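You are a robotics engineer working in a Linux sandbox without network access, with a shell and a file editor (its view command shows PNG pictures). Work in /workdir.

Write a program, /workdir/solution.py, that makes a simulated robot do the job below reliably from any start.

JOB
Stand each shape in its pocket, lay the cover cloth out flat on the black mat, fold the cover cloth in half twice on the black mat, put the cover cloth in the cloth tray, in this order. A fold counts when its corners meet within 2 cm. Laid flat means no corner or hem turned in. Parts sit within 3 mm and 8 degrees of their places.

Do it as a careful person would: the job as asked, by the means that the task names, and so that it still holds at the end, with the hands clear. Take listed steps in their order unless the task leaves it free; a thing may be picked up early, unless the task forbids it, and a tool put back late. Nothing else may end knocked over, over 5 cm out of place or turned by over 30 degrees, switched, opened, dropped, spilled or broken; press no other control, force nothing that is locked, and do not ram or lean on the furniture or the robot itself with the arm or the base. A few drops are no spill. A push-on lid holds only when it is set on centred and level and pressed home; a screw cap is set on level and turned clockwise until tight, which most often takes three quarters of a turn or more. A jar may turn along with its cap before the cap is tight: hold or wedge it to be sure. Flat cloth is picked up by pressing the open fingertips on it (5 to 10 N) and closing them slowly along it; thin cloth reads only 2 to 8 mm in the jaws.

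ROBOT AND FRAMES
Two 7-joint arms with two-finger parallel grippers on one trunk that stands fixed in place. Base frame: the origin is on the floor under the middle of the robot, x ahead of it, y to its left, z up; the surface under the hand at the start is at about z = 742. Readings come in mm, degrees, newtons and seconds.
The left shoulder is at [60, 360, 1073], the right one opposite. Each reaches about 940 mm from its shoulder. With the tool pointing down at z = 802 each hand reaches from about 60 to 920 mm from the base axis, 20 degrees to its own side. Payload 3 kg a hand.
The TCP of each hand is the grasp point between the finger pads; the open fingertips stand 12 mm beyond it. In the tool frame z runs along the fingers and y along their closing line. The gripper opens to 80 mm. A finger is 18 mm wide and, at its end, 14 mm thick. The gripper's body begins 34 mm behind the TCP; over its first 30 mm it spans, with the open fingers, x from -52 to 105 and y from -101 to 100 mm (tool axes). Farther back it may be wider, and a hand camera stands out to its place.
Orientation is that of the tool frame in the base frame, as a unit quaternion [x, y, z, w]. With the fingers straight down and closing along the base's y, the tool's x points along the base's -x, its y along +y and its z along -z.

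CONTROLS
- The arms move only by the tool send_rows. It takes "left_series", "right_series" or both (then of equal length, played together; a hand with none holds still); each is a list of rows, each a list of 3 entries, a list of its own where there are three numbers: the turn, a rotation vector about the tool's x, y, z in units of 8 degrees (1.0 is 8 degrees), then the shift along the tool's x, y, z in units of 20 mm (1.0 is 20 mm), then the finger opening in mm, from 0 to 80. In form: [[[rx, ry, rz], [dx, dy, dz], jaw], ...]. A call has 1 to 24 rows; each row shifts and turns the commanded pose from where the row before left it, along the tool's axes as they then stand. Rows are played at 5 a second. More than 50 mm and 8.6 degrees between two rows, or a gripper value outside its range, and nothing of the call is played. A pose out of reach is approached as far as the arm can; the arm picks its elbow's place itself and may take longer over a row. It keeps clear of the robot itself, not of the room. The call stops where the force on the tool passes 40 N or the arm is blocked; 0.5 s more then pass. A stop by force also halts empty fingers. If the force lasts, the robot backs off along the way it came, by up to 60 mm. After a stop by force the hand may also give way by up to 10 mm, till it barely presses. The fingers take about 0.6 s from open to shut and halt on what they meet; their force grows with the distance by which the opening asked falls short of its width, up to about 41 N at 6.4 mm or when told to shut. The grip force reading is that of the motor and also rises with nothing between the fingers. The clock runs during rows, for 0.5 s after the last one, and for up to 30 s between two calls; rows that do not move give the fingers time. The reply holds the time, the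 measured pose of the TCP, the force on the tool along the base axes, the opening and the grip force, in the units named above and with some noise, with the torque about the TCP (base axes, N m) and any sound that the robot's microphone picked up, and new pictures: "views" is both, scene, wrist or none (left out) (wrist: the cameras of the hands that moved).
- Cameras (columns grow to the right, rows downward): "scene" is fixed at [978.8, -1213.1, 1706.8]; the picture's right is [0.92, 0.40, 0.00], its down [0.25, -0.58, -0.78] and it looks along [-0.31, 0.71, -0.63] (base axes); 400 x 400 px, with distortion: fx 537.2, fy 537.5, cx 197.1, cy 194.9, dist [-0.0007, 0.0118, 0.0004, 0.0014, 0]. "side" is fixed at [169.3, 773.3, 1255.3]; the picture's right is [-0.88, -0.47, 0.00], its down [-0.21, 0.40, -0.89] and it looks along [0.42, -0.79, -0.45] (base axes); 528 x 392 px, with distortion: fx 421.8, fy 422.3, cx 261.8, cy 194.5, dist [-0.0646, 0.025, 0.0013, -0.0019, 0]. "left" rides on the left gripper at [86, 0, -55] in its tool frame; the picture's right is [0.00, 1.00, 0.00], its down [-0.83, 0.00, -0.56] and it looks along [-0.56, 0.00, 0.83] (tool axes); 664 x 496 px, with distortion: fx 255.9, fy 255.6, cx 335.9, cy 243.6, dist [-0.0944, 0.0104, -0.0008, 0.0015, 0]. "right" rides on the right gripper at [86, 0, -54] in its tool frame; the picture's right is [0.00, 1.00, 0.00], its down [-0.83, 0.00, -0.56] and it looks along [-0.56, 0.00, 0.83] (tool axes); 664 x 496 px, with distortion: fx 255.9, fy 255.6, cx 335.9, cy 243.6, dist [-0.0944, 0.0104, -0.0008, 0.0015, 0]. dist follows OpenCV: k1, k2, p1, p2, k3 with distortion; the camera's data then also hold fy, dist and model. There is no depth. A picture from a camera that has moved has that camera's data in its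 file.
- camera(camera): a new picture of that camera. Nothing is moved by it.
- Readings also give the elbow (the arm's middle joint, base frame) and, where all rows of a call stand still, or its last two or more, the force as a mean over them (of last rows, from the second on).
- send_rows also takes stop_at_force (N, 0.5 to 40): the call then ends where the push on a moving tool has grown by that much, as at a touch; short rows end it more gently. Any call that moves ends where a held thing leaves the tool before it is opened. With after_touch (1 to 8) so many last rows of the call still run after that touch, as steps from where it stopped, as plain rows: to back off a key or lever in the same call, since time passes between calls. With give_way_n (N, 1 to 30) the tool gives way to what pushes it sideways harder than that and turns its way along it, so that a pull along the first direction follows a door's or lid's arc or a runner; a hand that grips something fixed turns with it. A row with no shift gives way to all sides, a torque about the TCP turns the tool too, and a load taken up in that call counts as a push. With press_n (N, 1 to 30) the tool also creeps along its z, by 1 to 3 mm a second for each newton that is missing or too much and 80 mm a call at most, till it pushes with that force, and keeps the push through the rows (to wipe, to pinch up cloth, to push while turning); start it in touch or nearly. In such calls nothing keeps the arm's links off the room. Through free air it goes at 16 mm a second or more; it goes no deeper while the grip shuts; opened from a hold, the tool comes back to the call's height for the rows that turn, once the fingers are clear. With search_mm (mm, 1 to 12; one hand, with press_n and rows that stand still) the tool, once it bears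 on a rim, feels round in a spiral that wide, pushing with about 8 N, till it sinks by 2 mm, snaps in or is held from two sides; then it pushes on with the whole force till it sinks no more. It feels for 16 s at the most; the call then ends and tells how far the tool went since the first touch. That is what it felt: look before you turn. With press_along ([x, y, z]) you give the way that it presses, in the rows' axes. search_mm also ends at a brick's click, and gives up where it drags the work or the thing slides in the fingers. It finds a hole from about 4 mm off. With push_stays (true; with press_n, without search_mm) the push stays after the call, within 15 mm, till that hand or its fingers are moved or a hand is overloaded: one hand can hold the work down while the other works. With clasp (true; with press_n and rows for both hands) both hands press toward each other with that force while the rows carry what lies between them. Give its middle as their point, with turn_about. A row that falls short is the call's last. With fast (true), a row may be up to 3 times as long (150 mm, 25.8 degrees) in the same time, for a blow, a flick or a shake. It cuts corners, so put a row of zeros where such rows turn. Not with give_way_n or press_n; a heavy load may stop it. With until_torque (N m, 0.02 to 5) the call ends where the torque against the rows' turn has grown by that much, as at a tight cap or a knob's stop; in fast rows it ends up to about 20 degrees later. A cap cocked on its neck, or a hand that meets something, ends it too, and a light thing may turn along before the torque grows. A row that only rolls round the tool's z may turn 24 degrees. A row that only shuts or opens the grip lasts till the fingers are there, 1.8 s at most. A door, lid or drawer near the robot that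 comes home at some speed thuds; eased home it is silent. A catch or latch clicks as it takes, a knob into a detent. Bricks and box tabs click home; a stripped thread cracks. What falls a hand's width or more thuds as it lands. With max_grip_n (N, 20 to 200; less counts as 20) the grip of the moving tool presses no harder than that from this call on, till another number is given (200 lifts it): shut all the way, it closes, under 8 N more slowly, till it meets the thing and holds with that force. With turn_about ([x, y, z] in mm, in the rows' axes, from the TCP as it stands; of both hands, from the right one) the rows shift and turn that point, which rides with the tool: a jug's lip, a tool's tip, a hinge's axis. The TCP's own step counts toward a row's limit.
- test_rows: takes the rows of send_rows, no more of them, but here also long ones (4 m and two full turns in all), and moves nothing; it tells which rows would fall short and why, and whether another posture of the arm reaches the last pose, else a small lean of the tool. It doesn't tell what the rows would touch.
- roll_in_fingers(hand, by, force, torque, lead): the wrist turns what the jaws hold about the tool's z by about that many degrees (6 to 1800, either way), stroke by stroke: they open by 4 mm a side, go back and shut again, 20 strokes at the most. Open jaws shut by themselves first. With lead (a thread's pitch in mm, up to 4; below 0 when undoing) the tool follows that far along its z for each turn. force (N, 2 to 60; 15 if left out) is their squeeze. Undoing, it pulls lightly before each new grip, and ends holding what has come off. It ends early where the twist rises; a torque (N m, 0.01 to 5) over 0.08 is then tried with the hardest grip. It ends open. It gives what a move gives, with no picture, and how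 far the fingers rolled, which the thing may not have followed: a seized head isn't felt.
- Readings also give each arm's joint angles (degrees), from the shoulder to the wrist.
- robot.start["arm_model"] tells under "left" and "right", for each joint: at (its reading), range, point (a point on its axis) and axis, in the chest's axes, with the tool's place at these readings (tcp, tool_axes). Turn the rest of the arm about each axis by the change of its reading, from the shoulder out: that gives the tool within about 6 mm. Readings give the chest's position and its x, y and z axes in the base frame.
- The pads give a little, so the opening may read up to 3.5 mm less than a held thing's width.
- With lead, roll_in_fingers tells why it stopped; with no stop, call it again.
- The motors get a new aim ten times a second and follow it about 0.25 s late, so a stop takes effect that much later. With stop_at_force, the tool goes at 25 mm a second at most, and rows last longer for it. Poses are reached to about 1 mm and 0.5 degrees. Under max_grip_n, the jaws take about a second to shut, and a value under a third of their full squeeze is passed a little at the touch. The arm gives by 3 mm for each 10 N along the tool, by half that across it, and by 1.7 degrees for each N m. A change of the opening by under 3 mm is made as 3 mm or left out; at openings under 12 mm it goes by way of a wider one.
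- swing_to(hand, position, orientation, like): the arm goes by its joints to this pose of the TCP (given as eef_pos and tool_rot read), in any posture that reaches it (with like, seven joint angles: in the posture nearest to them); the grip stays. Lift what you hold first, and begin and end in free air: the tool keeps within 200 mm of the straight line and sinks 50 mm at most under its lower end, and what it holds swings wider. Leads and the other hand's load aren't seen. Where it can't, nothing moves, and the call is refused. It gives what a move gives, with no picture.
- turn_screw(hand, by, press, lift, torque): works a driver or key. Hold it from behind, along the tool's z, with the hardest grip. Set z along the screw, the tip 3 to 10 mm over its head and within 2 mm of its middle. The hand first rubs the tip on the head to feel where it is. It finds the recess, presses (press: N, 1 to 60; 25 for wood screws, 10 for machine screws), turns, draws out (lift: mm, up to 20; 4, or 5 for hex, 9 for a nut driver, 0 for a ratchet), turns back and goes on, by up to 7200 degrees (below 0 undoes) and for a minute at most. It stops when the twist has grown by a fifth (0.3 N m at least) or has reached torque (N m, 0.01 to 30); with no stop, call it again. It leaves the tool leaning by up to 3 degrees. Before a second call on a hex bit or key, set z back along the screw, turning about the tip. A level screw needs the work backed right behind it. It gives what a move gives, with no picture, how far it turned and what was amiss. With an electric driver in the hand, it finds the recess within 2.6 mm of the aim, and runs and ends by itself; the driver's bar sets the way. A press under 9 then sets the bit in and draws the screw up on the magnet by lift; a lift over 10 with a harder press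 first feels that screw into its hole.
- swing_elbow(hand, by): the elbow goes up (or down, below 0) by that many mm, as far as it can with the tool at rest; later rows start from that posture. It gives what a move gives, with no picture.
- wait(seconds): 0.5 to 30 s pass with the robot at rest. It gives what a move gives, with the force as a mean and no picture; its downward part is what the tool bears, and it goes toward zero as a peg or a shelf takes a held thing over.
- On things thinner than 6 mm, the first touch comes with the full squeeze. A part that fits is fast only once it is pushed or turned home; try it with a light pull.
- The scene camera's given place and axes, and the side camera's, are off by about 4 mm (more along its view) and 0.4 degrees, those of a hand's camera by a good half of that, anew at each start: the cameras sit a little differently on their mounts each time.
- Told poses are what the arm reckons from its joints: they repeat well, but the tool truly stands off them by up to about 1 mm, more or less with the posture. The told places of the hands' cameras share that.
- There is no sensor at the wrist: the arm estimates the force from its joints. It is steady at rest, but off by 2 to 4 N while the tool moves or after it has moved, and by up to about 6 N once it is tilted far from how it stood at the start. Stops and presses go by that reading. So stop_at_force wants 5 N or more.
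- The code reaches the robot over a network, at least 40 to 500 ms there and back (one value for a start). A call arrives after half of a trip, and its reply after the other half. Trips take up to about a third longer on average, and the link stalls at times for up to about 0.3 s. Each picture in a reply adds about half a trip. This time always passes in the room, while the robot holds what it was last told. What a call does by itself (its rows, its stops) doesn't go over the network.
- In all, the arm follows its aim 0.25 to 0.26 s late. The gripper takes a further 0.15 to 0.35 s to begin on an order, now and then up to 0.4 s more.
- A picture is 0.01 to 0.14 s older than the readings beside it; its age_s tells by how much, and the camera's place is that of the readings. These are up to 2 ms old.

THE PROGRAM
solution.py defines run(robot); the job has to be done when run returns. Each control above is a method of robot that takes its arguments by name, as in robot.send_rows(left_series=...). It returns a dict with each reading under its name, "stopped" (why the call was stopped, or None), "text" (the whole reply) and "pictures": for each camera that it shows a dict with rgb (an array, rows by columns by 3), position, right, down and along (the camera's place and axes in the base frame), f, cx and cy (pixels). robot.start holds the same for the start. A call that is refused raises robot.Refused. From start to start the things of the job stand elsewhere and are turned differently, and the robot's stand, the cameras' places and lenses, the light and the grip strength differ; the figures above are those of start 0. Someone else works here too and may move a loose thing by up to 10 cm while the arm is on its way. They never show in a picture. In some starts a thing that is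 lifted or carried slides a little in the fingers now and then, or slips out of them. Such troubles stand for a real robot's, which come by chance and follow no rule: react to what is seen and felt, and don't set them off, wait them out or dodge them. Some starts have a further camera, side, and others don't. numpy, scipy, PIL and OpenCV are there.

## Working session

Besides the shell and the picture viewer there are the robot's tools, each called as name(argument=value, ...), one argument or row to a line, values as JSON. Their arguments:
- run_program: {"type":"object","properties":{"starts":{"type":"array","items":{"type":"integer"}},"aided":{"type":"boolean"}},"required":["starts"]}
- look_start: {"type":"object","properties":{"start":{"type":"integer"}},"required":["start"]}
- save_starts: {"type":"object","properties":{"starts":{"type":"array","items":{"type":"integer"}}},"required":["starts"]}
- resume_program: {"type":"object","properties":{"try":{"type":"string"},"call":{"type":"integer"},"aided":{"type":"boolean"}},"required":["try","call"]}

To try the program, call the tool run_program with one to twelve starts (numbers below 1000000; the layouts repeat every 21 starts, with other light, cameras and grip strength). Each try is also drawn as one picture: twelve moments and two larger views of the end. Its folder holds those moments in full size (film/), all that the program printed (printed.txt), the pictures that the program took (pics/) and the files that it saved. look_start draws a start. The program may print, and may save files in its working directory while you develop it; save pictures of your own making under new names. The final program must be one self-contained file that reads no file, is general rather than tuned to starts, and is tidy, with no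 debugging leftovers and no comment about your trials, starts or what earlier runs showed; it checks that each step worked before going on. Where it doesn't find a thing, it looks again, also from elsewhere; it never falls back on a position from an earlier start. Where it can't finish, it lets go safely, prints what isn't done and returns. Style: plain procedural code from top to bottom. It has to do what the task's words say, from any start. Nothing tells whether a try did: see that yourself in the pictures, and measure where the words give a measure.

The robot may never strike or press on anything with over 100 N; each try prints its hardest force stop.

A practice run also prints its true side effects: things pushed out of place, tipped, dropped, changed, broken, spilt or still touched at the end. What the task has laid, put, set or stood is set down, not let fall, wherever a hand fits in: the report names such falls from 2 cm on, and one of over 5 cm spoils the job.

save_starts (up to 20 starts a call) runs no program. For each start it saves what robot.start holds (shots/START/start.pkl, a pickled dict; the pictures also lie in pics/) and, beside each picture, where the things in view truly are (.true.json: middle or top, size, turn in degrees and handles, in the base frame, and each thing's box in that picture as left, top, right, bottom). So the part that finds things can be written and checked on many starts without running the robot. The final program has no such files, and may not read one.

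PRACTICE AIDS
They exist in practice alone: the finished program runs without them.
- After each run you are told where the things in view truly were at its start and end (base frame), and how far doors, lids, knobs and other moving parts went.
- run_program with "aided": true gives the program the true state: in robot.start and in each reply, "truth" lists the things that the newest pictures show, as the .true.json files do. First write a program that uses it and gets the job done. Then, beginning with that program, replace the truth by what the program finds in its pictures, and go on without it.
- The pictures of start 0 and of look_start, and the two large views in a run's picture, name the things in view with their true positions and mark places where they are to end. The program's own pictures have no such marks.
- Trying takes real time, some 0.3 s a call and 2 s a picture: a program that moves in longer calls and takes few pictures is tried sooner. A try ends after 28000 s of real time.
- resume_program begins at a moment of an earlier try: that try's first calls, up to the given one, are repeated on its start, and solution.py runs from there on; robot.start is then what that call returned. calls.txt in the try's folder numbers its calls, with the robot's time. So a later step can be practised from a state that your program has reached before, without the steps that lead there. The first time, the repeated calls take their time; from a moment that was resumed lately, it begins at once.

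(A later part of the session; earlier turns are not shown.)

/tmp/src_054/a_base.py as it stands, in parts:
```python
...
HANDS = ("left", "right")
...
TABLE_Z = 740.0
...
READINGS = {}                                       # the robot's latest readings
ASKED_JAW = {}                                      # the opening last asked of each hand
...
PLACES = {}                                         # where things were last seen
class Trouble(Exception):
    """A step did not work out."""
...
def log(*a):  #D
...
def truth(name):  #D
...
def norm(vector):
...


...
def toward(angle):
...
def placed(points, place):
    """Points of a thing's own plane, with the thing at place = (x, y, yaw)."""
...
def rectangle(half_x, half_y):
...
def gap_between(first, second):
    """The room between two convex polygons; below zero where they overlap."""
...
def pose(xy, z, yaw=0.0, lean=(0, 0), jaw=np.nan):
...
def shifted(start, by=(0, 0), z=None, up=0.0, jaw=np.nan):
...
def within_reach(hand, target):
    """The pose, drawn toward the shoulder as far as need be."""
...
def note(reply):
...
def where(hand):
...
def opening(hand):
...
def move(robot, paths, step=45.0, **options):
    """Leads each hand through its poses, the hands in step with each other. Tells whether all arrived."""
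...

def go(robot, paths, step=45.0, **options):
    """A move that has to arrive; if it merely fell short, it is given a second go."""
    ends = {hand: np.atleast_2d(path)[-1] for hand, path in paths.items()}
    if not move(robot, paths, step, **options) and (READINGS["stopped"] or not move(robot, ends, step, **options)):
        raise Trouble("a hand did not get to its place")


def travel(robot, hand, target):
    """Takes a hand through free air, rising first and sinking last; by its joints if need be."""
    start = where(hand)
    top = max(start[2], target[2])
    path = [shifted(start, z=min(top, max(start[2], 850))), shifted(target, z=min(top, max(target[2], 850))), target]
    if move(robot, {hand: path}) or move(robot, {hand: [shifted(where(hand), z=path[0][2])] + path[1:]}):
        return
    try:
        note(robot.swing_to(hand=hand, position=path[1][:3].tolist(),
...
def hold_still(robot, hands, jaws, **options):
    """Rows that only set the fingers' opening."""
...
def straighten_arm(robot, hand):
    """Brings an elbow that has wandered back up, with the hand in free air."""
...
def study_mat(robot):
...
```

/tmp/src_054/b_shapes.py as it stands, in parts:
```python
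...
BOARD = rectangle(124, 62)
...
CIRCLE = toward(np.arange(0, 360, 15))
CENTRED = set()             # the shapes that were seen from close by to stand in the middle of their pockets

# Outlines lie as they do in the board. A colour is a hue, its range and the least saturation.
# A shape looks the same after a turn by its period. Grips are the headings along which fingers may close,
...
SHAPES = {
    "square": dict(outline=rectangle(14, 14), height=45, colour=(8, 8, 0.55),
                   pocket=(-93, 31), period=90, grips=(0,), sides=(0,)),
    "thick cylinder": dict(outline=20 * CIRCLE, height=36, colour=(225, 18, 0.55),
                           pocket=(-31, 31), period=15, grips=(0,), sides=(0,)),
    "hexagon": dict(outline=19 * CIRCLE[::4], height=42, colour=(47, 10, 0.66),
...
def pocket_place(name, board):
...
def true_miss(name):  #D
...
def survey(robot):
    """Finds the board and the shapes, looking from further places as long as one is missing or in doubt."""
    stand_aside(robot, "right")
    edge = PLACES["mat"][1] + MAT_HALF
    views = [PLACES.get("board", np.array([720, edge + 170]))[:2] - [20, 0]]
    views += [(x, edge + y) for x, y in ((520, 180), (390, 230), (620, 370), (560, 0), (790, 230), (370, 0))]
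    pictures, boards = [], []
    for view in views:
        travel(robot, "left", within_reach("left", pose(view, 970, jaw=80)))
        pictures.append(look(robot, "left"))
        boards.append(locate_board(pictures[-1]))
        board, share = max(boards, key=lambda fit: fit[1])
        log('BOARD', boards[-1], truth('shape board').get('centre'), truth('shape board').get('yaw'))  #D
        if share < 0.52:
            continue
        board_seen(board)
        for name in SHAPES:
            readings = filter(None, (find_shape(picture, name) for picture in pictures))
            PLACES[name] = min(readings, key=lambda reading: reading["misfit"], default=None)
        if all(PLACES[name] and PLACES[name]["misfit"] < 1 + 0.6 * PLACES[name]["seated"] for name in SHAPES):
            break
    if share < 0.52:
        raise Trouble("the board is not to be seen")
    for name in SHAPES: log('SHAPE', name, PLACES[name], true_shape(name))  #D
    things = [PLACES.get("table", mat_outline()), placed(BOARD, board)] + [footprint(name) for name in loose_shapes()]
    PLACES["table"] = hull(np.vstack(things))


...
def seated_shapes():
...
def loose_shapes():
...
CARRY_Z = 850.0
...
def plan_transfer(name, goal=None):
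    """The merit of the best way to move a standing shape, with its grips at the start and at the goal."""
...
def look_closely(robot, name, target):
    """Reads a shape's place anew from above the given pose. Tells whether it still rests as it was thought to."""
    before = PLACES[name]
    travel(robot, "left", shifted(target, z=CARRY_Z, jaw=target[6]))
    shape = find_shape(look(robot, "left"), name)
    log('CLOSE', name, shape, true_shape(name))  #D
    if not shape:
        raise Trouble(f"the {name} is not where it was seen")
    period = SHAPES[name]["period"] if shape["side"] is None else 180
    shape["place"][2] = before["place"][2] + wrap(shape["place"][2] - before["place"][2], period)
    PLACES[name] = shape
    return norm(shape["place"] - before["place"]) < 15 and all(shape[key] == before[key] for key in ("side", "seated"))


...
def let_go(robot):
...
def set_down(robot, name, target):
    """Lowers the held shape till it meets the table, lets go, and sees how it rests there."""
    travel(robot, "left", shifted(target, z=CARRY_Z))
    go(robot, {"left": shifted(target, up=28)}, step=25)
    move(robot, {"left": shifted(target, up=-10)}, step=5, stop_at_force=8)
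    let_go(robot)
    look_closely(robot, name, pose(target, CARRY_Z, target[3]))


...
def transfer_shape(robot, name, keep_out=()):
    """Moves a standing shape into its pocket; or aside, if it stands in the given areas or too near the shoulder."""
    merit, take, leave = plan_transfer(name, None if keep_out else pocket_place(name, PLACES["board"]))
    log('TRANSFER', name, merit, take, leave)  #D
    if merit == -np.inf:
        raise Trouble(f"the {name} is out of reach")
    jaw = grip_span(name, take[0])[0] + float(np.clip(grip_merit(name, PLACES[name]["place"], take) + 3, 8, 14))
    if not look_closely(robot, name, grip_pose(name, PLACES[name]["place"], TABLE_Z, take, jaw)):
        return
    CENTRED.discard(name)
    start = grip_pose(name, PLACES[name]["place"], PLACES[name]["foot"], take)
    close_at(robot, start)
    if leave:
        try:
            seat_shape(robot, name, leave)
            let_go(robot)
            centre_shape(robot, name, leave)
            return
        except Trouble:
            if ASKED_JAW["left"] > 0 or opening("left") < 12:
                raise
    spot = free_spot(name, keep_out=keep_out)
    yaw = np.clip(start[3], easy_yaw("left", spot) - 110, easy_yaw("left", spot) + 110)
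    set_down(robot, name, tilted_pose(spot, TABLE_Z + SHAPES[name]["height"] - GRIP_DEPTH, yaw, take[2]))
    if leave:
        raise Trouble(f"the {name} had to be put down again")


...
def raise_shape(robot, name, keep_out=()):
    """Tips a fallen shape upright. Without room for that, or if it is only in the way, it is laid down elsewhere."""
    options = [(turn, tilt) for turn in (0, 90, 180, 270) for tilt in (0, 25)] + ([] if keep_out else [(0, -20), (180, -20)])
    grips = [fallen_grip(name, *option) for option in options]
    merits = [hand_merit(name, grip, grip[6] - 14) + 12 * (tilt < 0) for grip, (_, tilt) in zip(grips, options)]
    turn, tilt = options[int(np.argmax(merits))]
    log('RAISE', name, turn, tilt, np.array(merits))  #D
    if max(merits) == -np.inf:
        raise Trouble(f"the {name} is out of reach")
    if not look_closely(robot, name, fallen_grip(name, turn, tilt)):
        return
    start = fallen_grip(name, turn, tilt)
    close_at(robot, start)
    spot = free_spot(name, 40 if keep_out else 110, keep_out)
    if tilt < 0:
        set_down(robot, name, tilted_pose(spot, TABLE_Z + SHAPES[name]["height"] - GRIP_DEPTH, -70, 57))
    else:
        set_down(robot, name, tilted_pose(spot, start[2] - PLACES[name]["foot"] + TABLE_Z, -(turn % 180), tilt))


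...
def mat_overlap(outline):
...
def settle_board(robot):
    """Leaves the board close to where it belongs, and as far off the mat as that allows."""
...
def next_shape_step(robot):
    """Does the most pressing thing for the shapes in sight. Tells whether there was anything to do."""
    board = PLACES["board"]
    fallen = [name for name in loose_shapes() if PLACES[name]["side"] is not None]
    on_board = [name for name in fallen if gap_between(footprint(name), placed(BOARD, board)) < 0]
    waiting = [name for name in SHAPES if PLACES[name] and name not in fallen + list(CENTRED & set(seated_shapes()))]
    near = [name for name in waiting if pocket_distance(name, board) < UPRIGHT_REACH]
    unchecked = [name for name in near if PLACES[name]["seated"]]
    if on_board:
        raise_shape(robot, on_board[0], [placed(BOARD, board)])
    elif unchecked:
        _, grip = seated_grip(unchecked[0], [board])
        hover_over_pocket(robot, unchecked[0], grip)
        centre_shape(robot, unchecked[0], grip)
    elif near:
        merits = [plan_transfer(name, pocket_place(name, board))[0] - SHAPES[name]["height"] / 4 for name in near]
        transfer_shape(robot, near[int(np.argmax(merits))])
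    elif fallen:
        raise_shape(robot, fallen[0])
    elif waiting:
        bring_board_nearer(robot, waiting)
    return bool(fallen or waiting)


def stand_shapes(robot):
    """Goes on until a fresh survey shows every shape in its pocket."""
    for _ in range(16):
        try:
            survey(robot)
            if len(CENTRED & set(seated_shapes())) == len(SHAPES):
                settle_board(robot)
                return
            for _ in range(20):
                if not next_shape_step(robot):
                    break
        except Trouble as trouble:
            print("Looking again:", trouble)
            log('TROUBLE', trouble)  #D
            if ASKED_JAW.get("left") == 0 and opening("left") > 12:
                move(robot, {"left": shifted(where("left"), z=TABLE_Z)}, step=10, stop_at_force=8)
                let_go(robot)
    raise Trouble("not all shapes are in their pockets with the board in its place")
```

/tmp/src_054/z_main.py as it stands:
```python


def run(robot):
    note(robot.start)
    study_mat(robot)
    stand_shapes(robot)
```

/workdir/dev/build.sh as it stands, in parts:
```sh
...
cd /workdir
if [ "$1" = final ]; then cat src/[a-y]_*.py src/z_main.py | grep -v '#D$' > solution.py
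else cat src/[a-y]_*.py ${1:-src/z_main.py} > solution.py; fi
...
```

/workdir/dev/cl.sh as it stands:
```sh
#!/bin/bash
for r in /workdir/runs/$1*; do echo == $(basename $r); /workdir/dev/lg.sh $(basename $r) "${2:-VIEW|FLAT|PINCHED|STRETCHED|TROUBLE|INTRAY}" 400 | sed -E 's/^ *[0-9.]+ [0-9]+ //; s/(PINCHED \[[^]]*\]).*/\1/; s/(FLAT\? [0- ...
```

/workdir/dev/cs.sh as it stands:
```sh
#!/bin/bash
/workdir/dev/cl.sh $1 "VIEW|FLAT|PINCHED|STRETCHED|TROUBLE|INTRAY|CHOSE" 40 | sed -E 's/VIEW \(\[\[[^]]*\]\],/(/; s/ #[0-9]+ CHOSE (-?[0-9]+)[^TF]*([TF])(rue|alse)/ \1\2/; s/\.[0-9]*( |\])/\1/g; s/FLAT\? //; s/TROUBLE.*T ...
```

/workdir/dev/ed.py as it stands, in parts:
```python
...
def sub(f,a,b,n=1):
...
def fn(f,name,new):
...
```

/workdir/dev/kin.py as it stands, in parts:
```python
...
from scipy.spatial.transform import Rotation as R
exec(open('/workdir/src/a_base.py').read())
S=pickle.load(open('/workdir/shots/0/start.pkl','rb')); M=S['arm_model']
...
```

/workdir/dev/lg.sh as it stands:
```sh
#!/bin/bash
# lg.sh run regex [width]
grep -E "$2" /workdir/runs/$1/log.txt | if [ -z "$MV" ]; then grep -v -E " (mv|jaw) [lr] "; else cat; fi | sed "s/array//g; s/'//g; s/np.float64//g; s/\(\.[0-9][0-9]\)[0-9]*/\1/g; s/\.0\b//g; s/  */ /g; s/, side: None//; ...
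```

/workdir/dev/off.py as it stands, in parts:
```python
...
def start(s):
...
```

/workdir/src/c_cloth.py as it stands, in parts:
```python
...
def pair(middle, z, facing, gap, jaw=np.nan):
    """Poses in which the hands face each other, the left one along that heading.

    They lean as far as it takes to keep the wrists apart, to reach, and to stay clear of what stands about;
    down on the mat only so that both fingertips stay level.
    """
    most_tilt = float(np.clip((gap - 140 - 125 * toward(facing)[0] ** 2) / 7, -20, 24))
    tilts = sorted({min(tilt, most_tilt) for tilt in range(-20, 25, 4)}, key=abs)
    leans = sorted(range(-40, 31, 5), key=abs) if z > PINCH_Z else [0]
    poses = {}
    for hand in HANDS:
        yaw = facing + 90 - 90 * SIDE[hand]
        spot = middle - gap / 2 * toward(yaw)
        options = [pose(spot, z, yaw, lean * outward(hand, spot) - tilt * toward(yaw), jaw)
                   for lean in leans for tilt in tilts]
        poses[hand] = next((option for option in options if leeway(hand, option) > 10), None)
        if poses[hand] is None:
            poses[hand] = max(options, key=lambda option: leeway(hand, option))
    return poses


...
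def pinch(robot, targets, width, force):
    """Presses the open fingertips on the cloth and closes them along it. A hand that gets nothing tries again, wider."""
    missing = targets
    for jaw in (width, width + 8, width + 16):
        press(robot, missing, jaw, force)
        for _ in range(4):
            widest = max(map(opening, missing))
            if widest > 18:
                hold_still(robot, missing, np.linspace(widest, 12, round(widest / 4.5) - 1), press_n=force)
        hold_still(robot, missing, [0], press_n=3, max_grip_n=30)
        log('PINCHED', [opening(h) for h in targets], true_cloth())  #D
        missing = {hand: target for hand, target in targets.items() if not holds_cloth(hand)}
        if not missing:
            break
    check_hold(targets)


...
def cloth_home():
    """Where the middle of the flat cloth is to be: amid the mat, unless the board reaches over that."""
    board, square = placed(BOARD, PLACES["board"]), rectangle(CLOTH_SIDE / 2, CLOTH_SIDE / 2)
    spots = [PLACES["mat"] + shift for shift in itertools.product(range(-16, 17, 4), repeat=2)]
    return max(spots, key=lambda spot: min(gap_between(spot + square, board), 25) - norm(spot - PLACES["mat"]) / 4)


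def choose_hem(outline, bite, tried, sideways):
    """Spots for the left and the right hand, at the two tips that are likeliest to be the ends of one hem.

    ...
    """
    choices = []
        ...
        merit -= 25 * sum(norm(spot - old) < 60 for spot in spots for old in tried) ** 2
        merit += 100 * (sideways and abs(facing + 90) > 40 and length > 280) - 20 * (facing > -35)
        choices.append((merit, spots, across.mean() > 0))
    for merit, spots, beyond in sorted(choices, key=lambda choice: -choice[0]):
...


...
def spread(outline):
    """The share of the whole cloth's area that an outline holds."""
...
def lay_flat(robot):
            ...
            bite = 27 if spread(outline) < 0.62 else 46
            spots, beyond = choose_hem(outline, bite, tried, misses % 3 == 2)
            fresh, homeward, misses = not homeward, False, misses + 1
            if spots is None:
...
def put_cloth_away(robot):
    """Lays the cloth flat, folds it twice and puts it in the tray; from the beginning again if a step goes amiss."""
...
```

```bash
cd /workdir && python3 - <<'E'
import sys; sys.path.insert(0,'dev')
from ed import *
A,B,C='src/a_base.py','src/b_shapes.py','src/c_cloth.py'
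fn(A,'go','''
def go(robot, paths, step=45.0, **options):
    """A move that has to arrive; while it merely falls short, it is taken up again from where it halted."""
    for _ in range(6):
        lines = {hand: np.vstack([where(hand), path]) for hand, path in paths.items()}
        if move(robot, paths, step, **options):
            return
        if READINGS["stopped"]:
            break
        line = np.hstack([lines[hand][:, :6] - where(hand)[:6] for hand in paths])
        distances = np.linalg.norm(line, axis=1)
        leg = np.argmin(distances[:-1] + distances[1:] - np.linalg.norm(np.diff(line, axis=0), axis=1))
        paths = {hand: lines[hand][leg + 1:] for hand in paths}
    raise Trouble("a hand did not get to its place")
''')
sub(C,'''    most_tilt = float(np.clip((gap - 140 - 125 * toward(facing)[0] ** 2) / 7, -20, 24))
    tilts = sorted({min(tilt, most_tilt) for tilt in range(-20, 25, 4)}, key=abs)''','''    most_tilt = float(np.clip((gap - 180 - 135 * abs(toward(facing)[0])) / 6, -27 if z > 850 else -20, 24))
    tilts = sorted({min(tilt, most_tilt) for tilt in range(-20, 25, 4)}, key=abs)''')
sub(C,'''        hold_still(robot, missing, [0], press_n=3, max_grip_n=30)
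''','''        hold_still(robot, missing, [0], press_n=3, max_grip_n=30)
        for hand in list(missing) * 2:
            if READINGS[hand + "_grip_force"] < 12:
                hold_still(robot, [hand], [opening(hand) + 3.5, 0])
''')
sub(C,'''        merit += 100 * (sideways and abs(facing + 90) > 40 and length > 280) - 20 * (facing > -35)
''','''        if spread(outline) > 0.7 and length > 280:
            merit += 100 * (abs(facing + 90) > 40) if sideways else 50 * (abs(facing + 90) < 30 and across.mean() > 0)
        merit -= 20 * (facing > -35)
''')
sub(C,'misses % 3 == 2','misses % 4 == 3')
sub(C,'fresh, homeward, misses = not homeward, False, misses + 1','fresh, homeward, misses = not homeward, False, misses + (spread(outline) > 0.7)')
sub(C,'range(-16, 17, 4)','range(-24, 25, 4)')

# shapes: attempt limits
sub(B,'''CENTRED = set()             # the shapes that were seen from close by to stand in the middle of their pockets
''','''CENTRED = set()             # the shapes that were seen from close by to stand in the middle of their pockets
TAKEN = []                  # a shape's name for each time that it was reached for
''')
sub(B,'''    before = PLACES[name]
    travel(robot, "left", shifted(target, z=CARRY_Z, jaw=target[6]))''','''    before = PLACES[name]
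    travel(robot, "left", shifted(target, z=CARRY_Z, jaw=target[6]))''')
sub(B,'''    log('TRANSFER', name, merit, take, leave)  #D
''','''    log('TRANSFER', name, merit, take, leave)  #D
    TAKEN.append(name)
''')
sub(B,'''    log('RAISE', name, turn, tilt, np.array(merits))  #D
''','''    log('RAISE', name, turn, tilt, np.array(merits))  #D
    TAKEN.append(name)
''')
sub(B,'''    fallen = [name for name in loose_shapes() if PLACES[name]["side"] is not None]
''','''    fallen = sorted((name for name in loose_shapes() if PLACES[name]["side"] is not None), key=TAKEN.count)
''')
sub(B,'''        merits = [plan_transfer(name, pocket_place(name, board))[0] - SHAPES[name]["height"] / 4 for name in near]
''','''        merits = [plan_transfer(name, pocket_place(name, board))[0] - SHAPES[name]["height"] / 4 - 2 * TAKEN.count(name)
                  for name in near]
''')
sub(B,'''    travel(robot, "left", shifted(target, z=CARRY_Z))
    go(robot, {"left": shifted(target, up=28)}, step=25)''','''    travel(robot, "left", shifted(target, z=CARRY_Z))
    if opening("left") < 12:
        raise Trouble(f"the {name} has left the fingers")
    go(robot, {"left": shifted(target, up=28)}, step=25)''')
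sub(B,'''        travel(robot, "left", within_reach("left", pose(view, 970, jaw=80)))
''','''        travel(robot, "left", within_reach("left", pose(view, 970, jaw=80)))
        straighten_arm(robot, "left")
''')
fn(B,'stand_shapes','''
def stand_shapes(robot):
    """Goes on until a fresh survey shows every shape in its pocket."""
    for _ in range(16):
        try:
            survey(robot)
            if len(CENTRED & set(seated_shapes())) == len(SHAPES):
                settle_board(robot)
                log('SHAPES DONE', [true_miss(n) for n in SHAPES])  #D
                return
            for _ in range(20):
                if len(TAKEN) > 45 or not next_shape_step(robot):
                    break
        except Trouble as trouble:
            print("Looking again:", trouble)
            log('TROUBLE', trouble)  #D
            if ASKED_JAW.get("left") == 0 and opening("left") > 12:
                move(robot, {"left": shifted(where("left"), z=TABLE_Z)}, step=10, stop_at_force=8)
                let_go(robot)
    raise Trouble("not all shapes are in their pockets with the board in its place")
''')
open('src/z_main.py','w').write('''

# ---------------------------------------------------------------- the job

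def run(robot):
    note(robot.start)
    undone = "standing the shapes in their pockets, and all that is to be done with the cloth"
    try:
        study_mat(robot)
        stand_shapes(robot)
        undone = "laying the cloth flat, folding it twice and putting it in the tray"
        put_cloth_away(robot)
        print("The shapes are in their pockets and the folded cloth is in the tray.")
    except (Trouble, robot.Refused) as trouble:
        print(f"Not done: {undone} ({trouble}).")
        log('TROUBLE', traceback.format_exc().replace('\\n', ' | ')[-200:])  #D
        hold_still(robot, HANDS, [min(max(map(opening, HANDS)) + 10, 80)])
    for hand in HANDS:
        move(robot, {hand: within_reach(hand, shifted(where(hand), z=1000))})
    log('END')  #D
''')
E
cat > dev/m_full.py <<'E'
E
(cat src/z_main.py; echo "DEV.update(rounds=11, easy=8, once=1)") > dev/m_full.py; dev/build.sh dev/m_full.py; python3 - <<'E'
import sys; sys.argv=['x']
exec(open('/workdir/dev/off.py').read())
for s in range(21):
    start(s); t=truth('shape board'); home=np.array([*t['centre'][:2],t['yaw']]); PLACES['mat']=np.array(truth('black mat')['top'][:2])
    shifts = itertools.product(range(-36, 37, 6), range(-36, 37, 6), range(-18, 19, 6))
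    sq=rectangle(187,187)
    g0=gap_between(PLACES['mat']+sq,placed(BOARD,home))
    if g0>40: continue
    goal = min((home + shift for shift in shifts if norm(shift[:2]) <= 37), key=lambda place: mat_overlap(placed(BOARD, place)) + norm(place - home) / 8)
    PLACES['board']=goal
    print(s,home,round(g0),goal-home,cloth_home()-PLACES['mat'],round(gap_between(cloth_home()+sq,placed(BOARD,goal))))
E
```

```text
1656 solution.py
0 [741. 105. -60.] -50 [ 0. 36. 18.] [  0. -24.] 19
4 [776. 224. -78.] -27 [  0.  36. -12.] [ 0. -8.] 27
5 [ 726.  286. -138.] 40 [0. 0. 0.] [0. 0.] 40
14 [790. 168.  49.] -33 [  0.  36. -18.] [ 0. -8.] 28
17 [736. 289.  81.] 40 [0. 0. 0.] [0. 0.] 40
20 [ 832.  270. -119.] 17 [ 0. 24. -6.] [0. 0.] 40
```

```bash
cd /workdir; tail -3 solution.py; grep -c TAKEN solution.py; ls runs | tail -3
```

```text
        move(robot, {hand: within_reach(hand, shifted(where(hand), z=1000))})
    log('END')  #D
DEV.update(rounds=11, easy=8, once=1)
6
056_start13
056_start16
056_start6
```

run_program(
  starts=[16,0],
  aided=true,
)

```text
start 16: the program ran to its end; ended at 938 s after 452 calls; force stops 39, the hardest at 40 N; side effects: none; picture: runs/057_start16/film.png
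truly, at the start (base frame, mm): shape board middle [573.0, 254.0, 750.0], turned -174.0 degrees; square prism middle [300.0, 334.0, 762.0], turned -48.0 degrees; thick cylinder middle [328.0, 443.0, 758.0], turned -38.0 degrees; hexagonal prism middle [380.0, 338.0, 761.0], turned -101.0 degrees; triangular prism middle [483.0, 479.0, 760.0], turned 155.0 degrees; thin cylinder middle [289.0, 256.0, 765.0], turned -95.0 degrees; flat slab middle [315.0, 200.0, 758.0], turned -112.0 degrees; diamond prism middle [373.0, 261.0, 760.0], turned -113.0 degrees; oval prism middle [545.0, 416.0, 759.0], turned -58.0 degrees; cover cloth middle [481.0, -91.0, 761.0], its own corners [[381.0, 17.0, 743.0], [420.0, -133.0, 743.0], [511.0, -112.0, 789.0], [568.0, -6.0, 743.0]], 28% lying open; black mat top [480.0, -70.0, 742.0], turned -90.0 degrees; cloth tray top [555.0, -467.0, 744.0], turned -99.0 degrees; cloth tray middle [555.0, -467.0, 757.0], turned -99.0 degrees
truly, at the end (base frame, mm): shape board middle [573.0, 255.0, 750.0], turned -174.0 degrees; square prism middle [669.0, 234.0, 768.0], turned -84.0 degrees; thick cylinder middle [607.0, 227.0, 764.0], turned -49.0 degrees; hexagonal prism middle [546.0, 220.0, 767.0], turned -114.0 degrees; triangular prism middle [479.0, 216.0, 766.0], turned 65.0 degrees; thin cylinder middle [663.0, 296.0, 771.0], turned -74.0 degrees; flat slab middle [600.0, 289.0, 764.0], turned -174.0 degrees; diamond prism middle [539.0, 283.0, 766.0], turned -175.0 degrees; oval prism middle [478.0, 276.0, 765.0], turned -173.0 degrees; cover cloth middle [477.0, -49.0, 747.0], its own corners [[417.0, 93.0, 744.0], [349.0, -163.0, 743.0], [335.0, -47.0, 743.0], [417.0, 88.0, 743.0]], 35% lying open; black mat top [480.0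, -70.0, 742.0], turned -90.0 degrees; cloth tray top [555.0, -467.0, 744.0], turned -99.0 degrees; cloth tray middle [555.0, -467.0, 757.0], turned -99.0 degrees
Starting over with the cloth: the cloth is not in the fingers
Starting over with the cloth: the cloth is not in the fingers
Starting over with the cloth: the fold is not neat
The shapes are in their pockets and the folded cloth is in the tray.

start 0: the program ran to its end; ended at 616 s after 373 calls; force stops 0; side effects: none; picture: runs/057_start0/film.png
truly, at the start (base frame, mm): shape board middle [741.0, 105.0, 751.0], turned -60.0 degrees; square prism middle [500.0, 380.0, 762.0], turned 132.0 degrees; thick cylinder middle [572.0, 217.0, 758.0], turned 169.0 degrees; hexagonal prism middle [534.0, 96.0, 761.0], turned 65.0 degrees; triangular prism middle [684.0, 389.0, 760.0], turned 170.0 degrees; thin cylinder middle [472.0, 102.0, 765.0], turned -111.0 degrees; flat slab middle [515.0, 281.0, 758.0], turned -95.0 degrees; diamond prism middle [464.0, -1.0, 762.0], turned -75.0 degrees; oval prism middle [473.0, 220.0, 759.0], turned 159.0 degrees; cover cloth middle [594.0, -132.0, 762.0], its own corners [[491.0, -52.0, 745.0], [531.0, -189.0, 743.0], [580.0, -170.0, 776.0], [683.0, -46.0, 750.0]], 29% lying open; black mat top [630.0, -170.0, 742.0], turned -90.0 degrees; cloth tray top [631.0, -571.0, 744.0], turned -85.0 degrees
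truly, at the end (base frame, mm): shape board middle [737.0, 141.0, 751.0], turned -43.0 degrees; square prism middle [691.0, 227.0, 769.0], turned 136.0 degrees; thick cylinder middle [736.0, 185.0, 765.0], turned -177.0 degrees; hexagonal prism middle [782.0, 143.0, 768.0], turned 77.0 degrees; triangular prism middle [828.0, 95.0, 768.0], turned -163.0 degrees; thin cylinder middle [648.0, 183.0, 772.0], turned -77.0 degrees; flat slab middle [693.0, 140.0, 765.0], turned 136.0 degrees; diamond prism middle [739.0, 97.0, 768.0], turned -43.0 degrees; oval prism middle [784.0, 55.0, 767.0], turned 138.0 degrees; cover cloth middle [520.0, -131.0, 746.0], its own corners [[450.0, -12.0, 743.0], [385.0, -138.0, 735.0], [387.0, -129.0, 745.0], [443.0, -22.0, 743.0]], 31% lying open; black mat top [630.0, -170.0, 742.0], turned -90.0 degrees; cloth tray top [631.0, -571.0, 744.0], turned -85.0 degrees; cloth tray middle [631.0, -571.0, 757.0], turned -85.0 degrees
Starting over with the cloth: the fold is not neat
The shapes are in their pockets and the folded cloth is in the tray.
```

```bash
cd /workdir; dev/cs.sh 057 | cut -c1-190 | head -40; for r in 057_start0 057_start16; do dev/lg.sh $r "SHAPES DONE|HANG|END" 330; done; python3 dev/v1.py 057 2.6 8
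```

```text
== 057_start0
#167 (0.29,814) [164 242 259 214] 72 274 -44T P [3.5,2] gap 208.40
#187 (0.57,789) [227 336 327 259] 40 560 -32T P [3.2,2] gap 306.00
#207 (0.74,763) [328 299 336 332] 6 749 40T P [2.6,2] gap 276.20
#227 (0.82,770) [307 383 335 338 ] 15 819 47T P [2,2] gap 345.80
#247 (0.82,754) draw [288 366 291 372] 18 [122 -2]
#259 (0.99,751) draw [373 369 377 366] 21 [ 2 -0] FLAT? [373 369 377 366] 21 984 58T P [2,2] gap 342.40
#279 (0.86,759) [322 363 326 369] 20 852 -3T P [1.9,2] gap 324.80
#299 (0.88,767) [324 372 325 371] 6 865 57T P [2,2] gap 344.70
#319 (0.8,749) draw [293 363 284 373] 14 [123 -0]
#331 (0.99,750) draw [374 367 377 368] 15 [1 0] FLAT? [374 367 377 368] 15 989 P [2.1,2]
#351 (0.5,753) 374 [[ 627 -8] [ 437 -4] [ 438 -380] [ 625 -381]] [189 376 186 372] 5 P [2,2]
#371 (0.31,770) 187 [[ 626 -14] [ 452 -12] [ 376 -242] [ 626 -203]] [174 242 253 189] 63 #371 TROUBLE the fold is not neat 
== 057_start16
#185 (0.28,797) [287 171 194 160] 29 259 -19T P [2.7,3] gap 239.10
#207 (0.67,772) [315 350 233 356] 48 664 -38T P [2.2,1] gap 351.80
#229 (0.65,760) draw [270 367 199 358] 25 [180 64]
#242 (0.98,758) draw [376 364 371 367] 19 [0 5] FLAT? [376 364 371 367] 19 972 47T P [0,0] P [2.2,1] gap 343.60
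#274 (0.84,764) [330 360 318 372] 18 844 25T P [0,0] P [9.5,0] P [2.4,0] #300 TROUBLE the cloth is not in the fingers
#312 (0.82,765) [306 360 325 378] 25 819 -64T P [2.4,0] P [2.4,0] P [2.4,0] #337 TROUBLE the cloth is not in the fingers
#349 (0.79,766) [286 361 326 378] 31 789 -39F P [2.4,2] gap 283.60
#371 (0.87,773) [357 388 333 315] 29 854 32T P [2.2,2] gap 345.30
#393 (0.79,749) draw [284 362 294 372] 8 [122 -22]
#405 (0.99,752) draw [376 365 372 370] 7 [ 4 -4 ] FLAT? [376 365 372 370] 7 984 P [2.2,2]
#427 (0.5,755) 374 [[ 595 111] [ 407 117] [ 408 -264] [ 593 -256 ]] [188 381 185 367] 9 P [2.2,1]
#450 (0.35,771) 187 [[ 604 88 ] [ 423 95] [ 339 -215] [ 596 -77]] [181 322 292 165] 55 #450 TROUBLE the fold is not neat 
 249.1 307 #159 SHAPES DONE [([ 0.9, -0.1, -1. , 1. , 746. ]), ([ 0.5, 0.2, 1. , 1. , 747. ]), ([ 1.2, 0.5, 0. , 1. , 747. ]), ([ 0.2, 0.1, 0. , 1. , 747. ]), ([ 0.2, 1.2, -4. , 1. , 747. ]), ([ -0.2, 0.5, -1. , 1. , 747. ]), ([ 0.5, -0.2, 0. , 1. , 747. ]), ([ 0.1, 0.1, 1. , 1. , 748. ])]
 557 1006 #341 HANG ([[359, -7, 771], [359, -17, 777], [369, -385, 771], [365, -381, 770]], 0.09, 958)
 598.9 1141 #361 HANG ([[368, -19, 778], [423, -124, 744], [374, -151, 717], [366, -33, 774]], 0.11, 961)
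 616.1 1205 #373 END
 337.6 392 #177 SHAPES DONE [([ 0.3, 0.1, 0. , 0. , 746. ]), ([ -0.1, -0.4, 5. , 0. , 746. ]), ([ 0.6, -0.9, 0. , 0. , 746. ]), ([ 0.3, -0.7, -1. , 0. , 746. ]), ([ 0.7, 0.4, -5. , 0. , 746. ]), ([ -0.6, -0.1, 0. , 0. , 746. ]), ([ 0.1, 0.4, -1. , 0. , 746. ]), ([ 0.7, -0.1, 1. , 0. , 746. ])]
 850.5 1582 #415 HANG ([[211, -269, 781], [230, -262, 780], [225, 109, 771], [215, 100, 771]], 0.09, 962)
 914 1812 #439 HANG ([[212, 90, 776], [190, -108, 694], [291, -91, 743], [209, 73, 776]], 0.12, 961)
 938.1 1878 #452 END
```

View /workdir/out/m1.png

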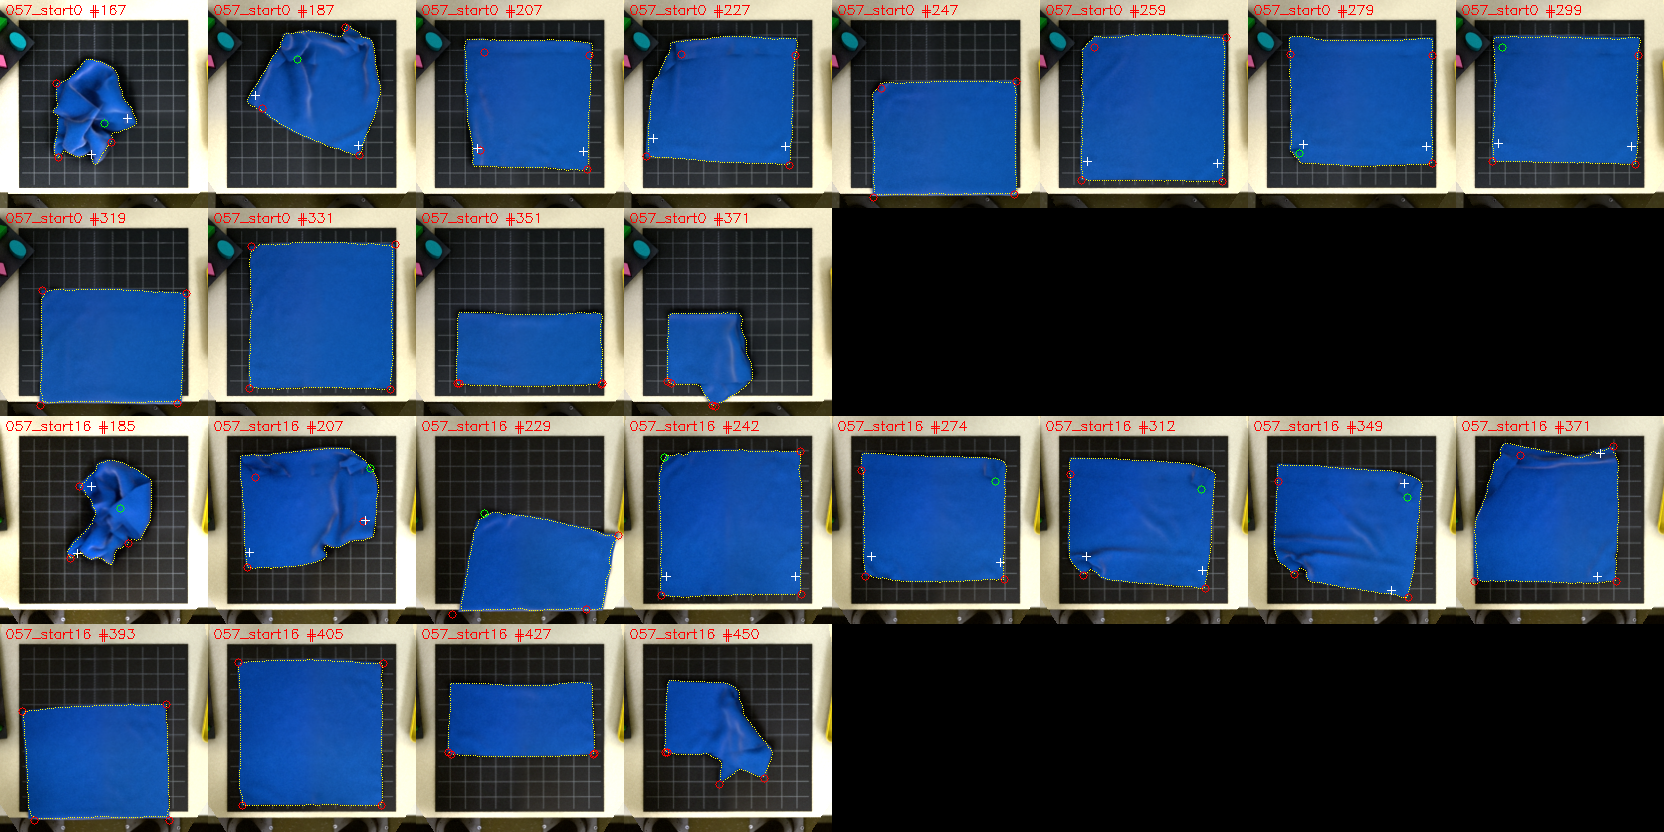

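```bash
cd /workdir && cat > dev/ln.sh <<'E'
#!/bin/bash
# ln.sh RUN FROM TO [width] [regex]
MV=1 /workdir/dev/lg.sh $1 " #($(seq -s'|' $2 $3)) " 420 | sed 's/^ *\([0-9.]*\) [0-9]* /\1 /; s/t: [0-9.]*left_eef.*//; s/\(jaw [lr]\) \[\([0-9.]*\)[^]]* \([0-9.]\+\) *\] \[/\1 \2>\3 [/; s/, /,/g' | grep -E "${5:-.}" | cut -c1-${4:-170}; echo
E
chmod +x dev/ln.sh; dev/ln.sh 057_start0 352 358; dev/ln.sh 057_start16 243 256 200 " r |stopped"; dev/ln.sh 051_start5 0 14 150 "jaw|TRIAL|mv" | head -24
```

```text
576.4 #352 mv l [456,-193,880,-1,27,0,42] err [-0.2 1. -1.2 -0. 0.3 0.2] F [1.1,1.4,1.7] w 42 0.1 q [62,32,-6,107,-39,32,89] 
576.4 #352 mv r [610,-195,880,179,-27,0,42] err [-0.9 0.5 0.8 0.2 -0. 0. ] F [1.5,1.1,0.9] w 42 0.2 q [21,33,-8,98,11,76,-171] 
578.1 #353 mv l [456,-193,759,-1,20,0,42] err [-1. 0.8 -0.2 -0. -0.2 0.3] F [2,-0.2,1.1] w 42 0.1 q [58,47,-3,100,-34,26,86] 
578.1 #353 mv r [610,-195,759,179,-20,0,42] err [ 0.2 -0.5 0.2 -0.5 -0. 0.2] F [0.6,1.5,2.3] w 42 0.1 q [22,42,-7,103,13,55,-172] 
579.8 #354 jaw l 42>42 [458.5,-194.6,758.2] F [-1.1,2.4,13.2] w 42 0.1 
579.8 #354 jaw r 42>42 [610.3,-195,758.5] F [-0.2,-0.4,16.1] w 42 0.1 
584.5 #355 jaw l 42.>12. [459.5,-194.9,758] F [-0.5,0.6,15.2] w 10.3 2.4 
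584.5 #355 jaw r 42.>12. [610.3,-194.4,758.3] F [1.4,-0.1,15.1] w 10.7 2 
586.7 #356 jaw l [0] [456.8,-192.9,758.3] F [2.7,-1.3,4.4] w 2 24.9 
586.7 #356 jaw r [0] [609.9,-195,758.4] F [-0.8,0.5,3.2] w 2.8 26.1 
586.7 #356 PINCHED [2,2.8] ([[439,-27,749],[446,-23,748],[453,-375,743],[445,-364,744]],0.47,762)
589.1 #357 mv l [456,-193,860,-1,27,0,0] err [ 0.9 0.4 -2.4 -0. -0.6 0.1] F [2.1,-0.7,-0.8] w 2 24.9 q [63,35,-7,106,-38,30,88] 
589.1 #357 mv r [610,-195,860,179,-27,0,0] err [ 0.4 0.8 -1.9 0.1 -0. -0.2] F [-1.4,1.8,0.1] w 2.8 25.6 q [19,35,-6,98,10,73,-170] 
590.9 #358 mv l [456,-193,955,-1,27,0,0] err [-0.4 -0.6 -0.1 -0.2 0.1 0.1] F [1.2,0.6,-0.9] w 2 24.5 q [62,25,-5,107,-34,39,82] 
590.9 #358 mv r [610,-195,955,179,-27,0,0] err [ 0.2 -0.7 0. 0.2 -0. 0.2] F [-0.3,0.2,0.2] w 2.8 26.4 q [20,27,-7,96,10,84,-170] 

477.9 #243 mv r [334,-246,880,90,0,-12,40] err [ 0.3 0.3 -2. -0.3 0.6 -0. ] F [-1,1.9,0.1] w 40 0 q [36,-17,-12,170,-27,34,-42] 
480.1 #244 mv r [334,-246,759,90,0,0,40] err [-0.7 -0. 0.6 -0.1 -0.4 0.2] F [0.4,1.3,1.4] w 40 0 q [21,16,10,168,32,-4,-92] 
482 #245 jaw r 40>40 [333.7,-244.7,755.5] F [-3.9,0.5,7.6] w 40 0.1 
484.1 #246 jaw l 40.>12. [333.3,89.6,755.7] F [-1.4,-0.1,0.3] w 34 0.2 stopped in row 2 (right hand): the force on the tool passed its limit at 40 N (the readings are from after the stop); 
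484.1 #246 jaw r 40.>12. [335,-245.5,755.7] F [-0.3,2.2,3.9] w 34 0 stopped in row 2 (right hand): the force on the tool passed its limit at 40 N (the readings are from after the stop); 
485.7 #247 jaw l 34.>12. [334.5,88.7,755.6] F [-1.4,0.6,4.5] w 34.3 0.2 stopped in row 1 (right hand): the force on the tool passed its limit at 40 N (the readings are from after the stop); 
485.7 #247 jaw r 34.>12. [335.5,-245,755.9] F [0.1,2.5,0.7] w 32.7 0.1 stopped in row 1 (right hand): the force on the tool passed its limit at 40 N (the readings are from after the stop); 
487.4 #248 jaw l 34.3>12. [334.8,88.6,755.7] F [0.8,0.9,1.8] w 25.4 0.7 stopped in row 3 (right hand): the force on the tool passed its limit at 40 N (the readings are from after the stop); 
487.4 #248 jaw r 34.3>12. [336.1,-244.6,756.9] F [1,2.9,0.7] w 24.8 0 stopped in row 3 (right hand): the force on the tool passed its limit at 40 N (the readings are from after the stop); 
489.1 #249 jaw l 25.4>12. [334.5,88,755.8] F [0,-0.3,-0.1] w 20.5 0 stopped in row 2 (right hand): the force on the tool passed its limit at 40 N (the readings are from after the stop); 
489.1 #249 jaw r 25.4>12. [336.1,-244.2,756.1] F [-0.2,1.1,2.2] w 20.5 0.1 stopped in row 2 (right hand): the force on the tool passed its limit at 40 N (the readings are from after the stop); 
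495 #250 jaw r [0] [336.9,-243.8,755.7] F [-0.6,-0.7,4.2] w 0 15.8 stops so far: 4,the hardest at 40 N
499 #252 mv r [334,-246,759,90,0,0,48] err [-0.2 -0.4 -0.5 0.1 0.3 0. ] F [-2,2.1,0.5] w 48.3 0.1 q [22,17,12,167,45,-5,-102] stops so far: 4,the hardest at 40 N 
500.5 #253 jaw l 48>48 [334.6,90,755.8] F [-1.4,-0.5,0.6] w 47.8 0 stopped in row 4 (right hand): the force on the tool passed its limit at 40 N (the readings are from after the stop); 
500.5 #253 jaw r 48>48 [334.2,-246.5,756.1] F [1.2,1,1] w 48.3 0 stopped in row 4 (right hand): the force on the tool passed its limit at 40 N (the readings are from after the stop); 
502.1 #254 jaw l 48.3>12. [334.2,89.9,755.6] F [0.3,1.6,3.6] w 41.9 0.1 stopped in row 2 (right hand): the force on the tool passed its limit at 40 N (the readings are from after the stop); 
502.1 #254 jaw r 48.3>12. [334.3,-246.6,756.4] F [0,1.5,1.7] w 42.1 0.1 stopped in row 2 (right hand): the force on the tool passed its limit at 40 N (the readings are from after the stop); 
503.7 #255 jaw l 42.1>12. [334.8,89.2,756.2] F [0.4,2.8,0.8] w 36.2 0 stopped in row 2 (right hand): the force on the tool passed its limit at 40 N (the readings are from after the stop); 
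503.7 #255 jaw r 42.1>12. [334.8,-247.2,756.1] F [0.4,2.5,1.3] w 36.7 0 stopped in row 2 (right hand): the force on the tool passed its limit at 40 N (the readings are from after the stop); 
505.7 #256 jaw l 36.7>12. [334.7,88.2,755.7] F [0.5,1.7,2.2] w 30.2 0 stopped in row 2 (right hand): the force on the tool passed its limit at 40 N (the readings are from after the stop); 
505.7 #256 jaw r 36.7>12. [334.7,-247.6,755.6] F [-3.2,1.5,8.3] w 41.3 0 stopped in row 2 (right hand): the force on the tool passed its limit at 40 N (the readings are from after the stop); 

252.1 #1 mv l [472,-72,880,0,16,0,42] err [ 0. -0.5 1.3 0.1 0.3 -0.2] F [0.3,-0.8,-0.1] w 41.6 0 q [54,21,-7,125,-23,25,68] 
252.1 #1 mv r [624,-72,880,180,-16,0,42] err [ 0.3 -0.5 -0.3 -0.1 0.3 -0.1] F [0.6,-0.1,3.1] w 41.6 0.1 q [-4,42,36,94,-18,67,-144] 
253.8 #2 mv l [472,-72,759,0,16,0,42] err [-0.3 0.8 -0.3 -0. -0.3 0. ] F [-0.4,-0.3,-0.4] w 41.6 0 q [56,38,-10,120,-26,13,73] 
253.8 #2 mv r [624,-72,759,180,-16,0,42] err [-0.8 -0.4 0.1 -0.2 -0.3 0.1] F [-0.7,-0.1,2.9] w 41.6 0.1 q [-1,54,31,91,-22,57,-143] 
255.4 #3 jaw l 42>42 [474.3,-73.5,757] F [-1.4,0.3,13.2] w 41.6 0.3 
255.4 #3 jaw r 42>42 [623.2,-72.2,758.6] F [-1,-2.3,14.2] w 41.6 0.1 
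257.2 #4 jaw l [(38),(34),(30),(26)] [474.5,-73.9,757] F [-1.5,1.4,14.8] w 24.8 1.2 
257.2 #4 jaw r [(38),(34),(30),(26)] [623,-70.3,758.5] F [-1,-0.2,15.1] w 25.4 2.1 
257.2 #5 TRIAL 26 [(24.8,1,14),(25.4,2,15)] [[643,-250,743],[648,-247,747],[641,108,743],[637,105,743]]
259.1 #6 jaw l [(21.33),(16.66),(12)] [474.8,-73.7,757] F [-1.8,0.5,15.3] w 10.1 1.9 
259.1 #6 jaw r [(21.33),(16.66),(12)] [622.7,-70.5,758.5] F [-1.5,-0.5,15.1] w 10.8 2.8 
259.1 #7 TRIAL 12 [(10.1,1,15),(10.8,2,15)] [[644,-243,743],[649,-239,748],[641,102,743],[638,99,743]]
261.8 #8 jaw l [0] [472.5,-72.2,757.5] F [1.9,-0.7,2.9] w 3.1 24.4 
261.8 #8 jaw r [0] [622.6,-72.2,759.1] F [-1.8,1,3.3] w 2.5 23.9 
261.8 #9 TRIAL shut [(3.1,24,2),(2.5,23,3)] [[643,-242,743],[647,-238,747],[642,97,743],[638,96,743]]
263.8 #10 mv l [472,-72,850,0,16,0,0] err [-0.1 0.4 -1.3 0.1 0.4 0.1] F [2.8,-1.3,-0.3] w 3.1 24.4 q [55,25,-8,124,-24,22,70] 
263.8 #10 mv r [624,-72,850,180,-16,0,0] err [-0.9 0.6 -0.3 0.1 -0.1 -0. ] F [-3,0.4,2.9] w 2.3 23.8 q [-4,45,35,94,-19,64,-143] 
265.2 #11 mv l [464,-49,941,0,16,0,0] err [-0.1 0.8 0.3 0.2 -0. 0. ] F [4.2,-0.9,-0.5] w 3.1 23.9 q [53,11,-6,129,-20,31,64] 
265.2 #11 mv r [617,-49,941,180,-16,0,0] err [-0.3 -0.1 0.1 0.1 -0.1 -0. ] F [-3.5,-0.6,0.5] w 2.3 23.8 q [-4,38,39,91,-15,73,-142] 
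270 #13 mv l [464,-200,766,0,16,0,0] err [ 0.2 -0.3 1.6 -0.1 -0. 0.1] F [5,0.1,-0.4] w 3.1 23.9 q [60,47,-5,98,-21,28,75] 
270 #13 mv r [617,-200,766,180,-16,0,0] err [ 0.5 0.4 0.8 -0.1 0.3 0.2] F [-5.2,-0.5,3.7] w 2.5 24.4 q [-14,46,31,105,-23,52,-151] 
270 #14 TRIAL laid [(3.1,23,0),(2.5,24,3)] [[636,-34,743],[652,-57,743],[644,-38,743],[635,-31,743]]
```

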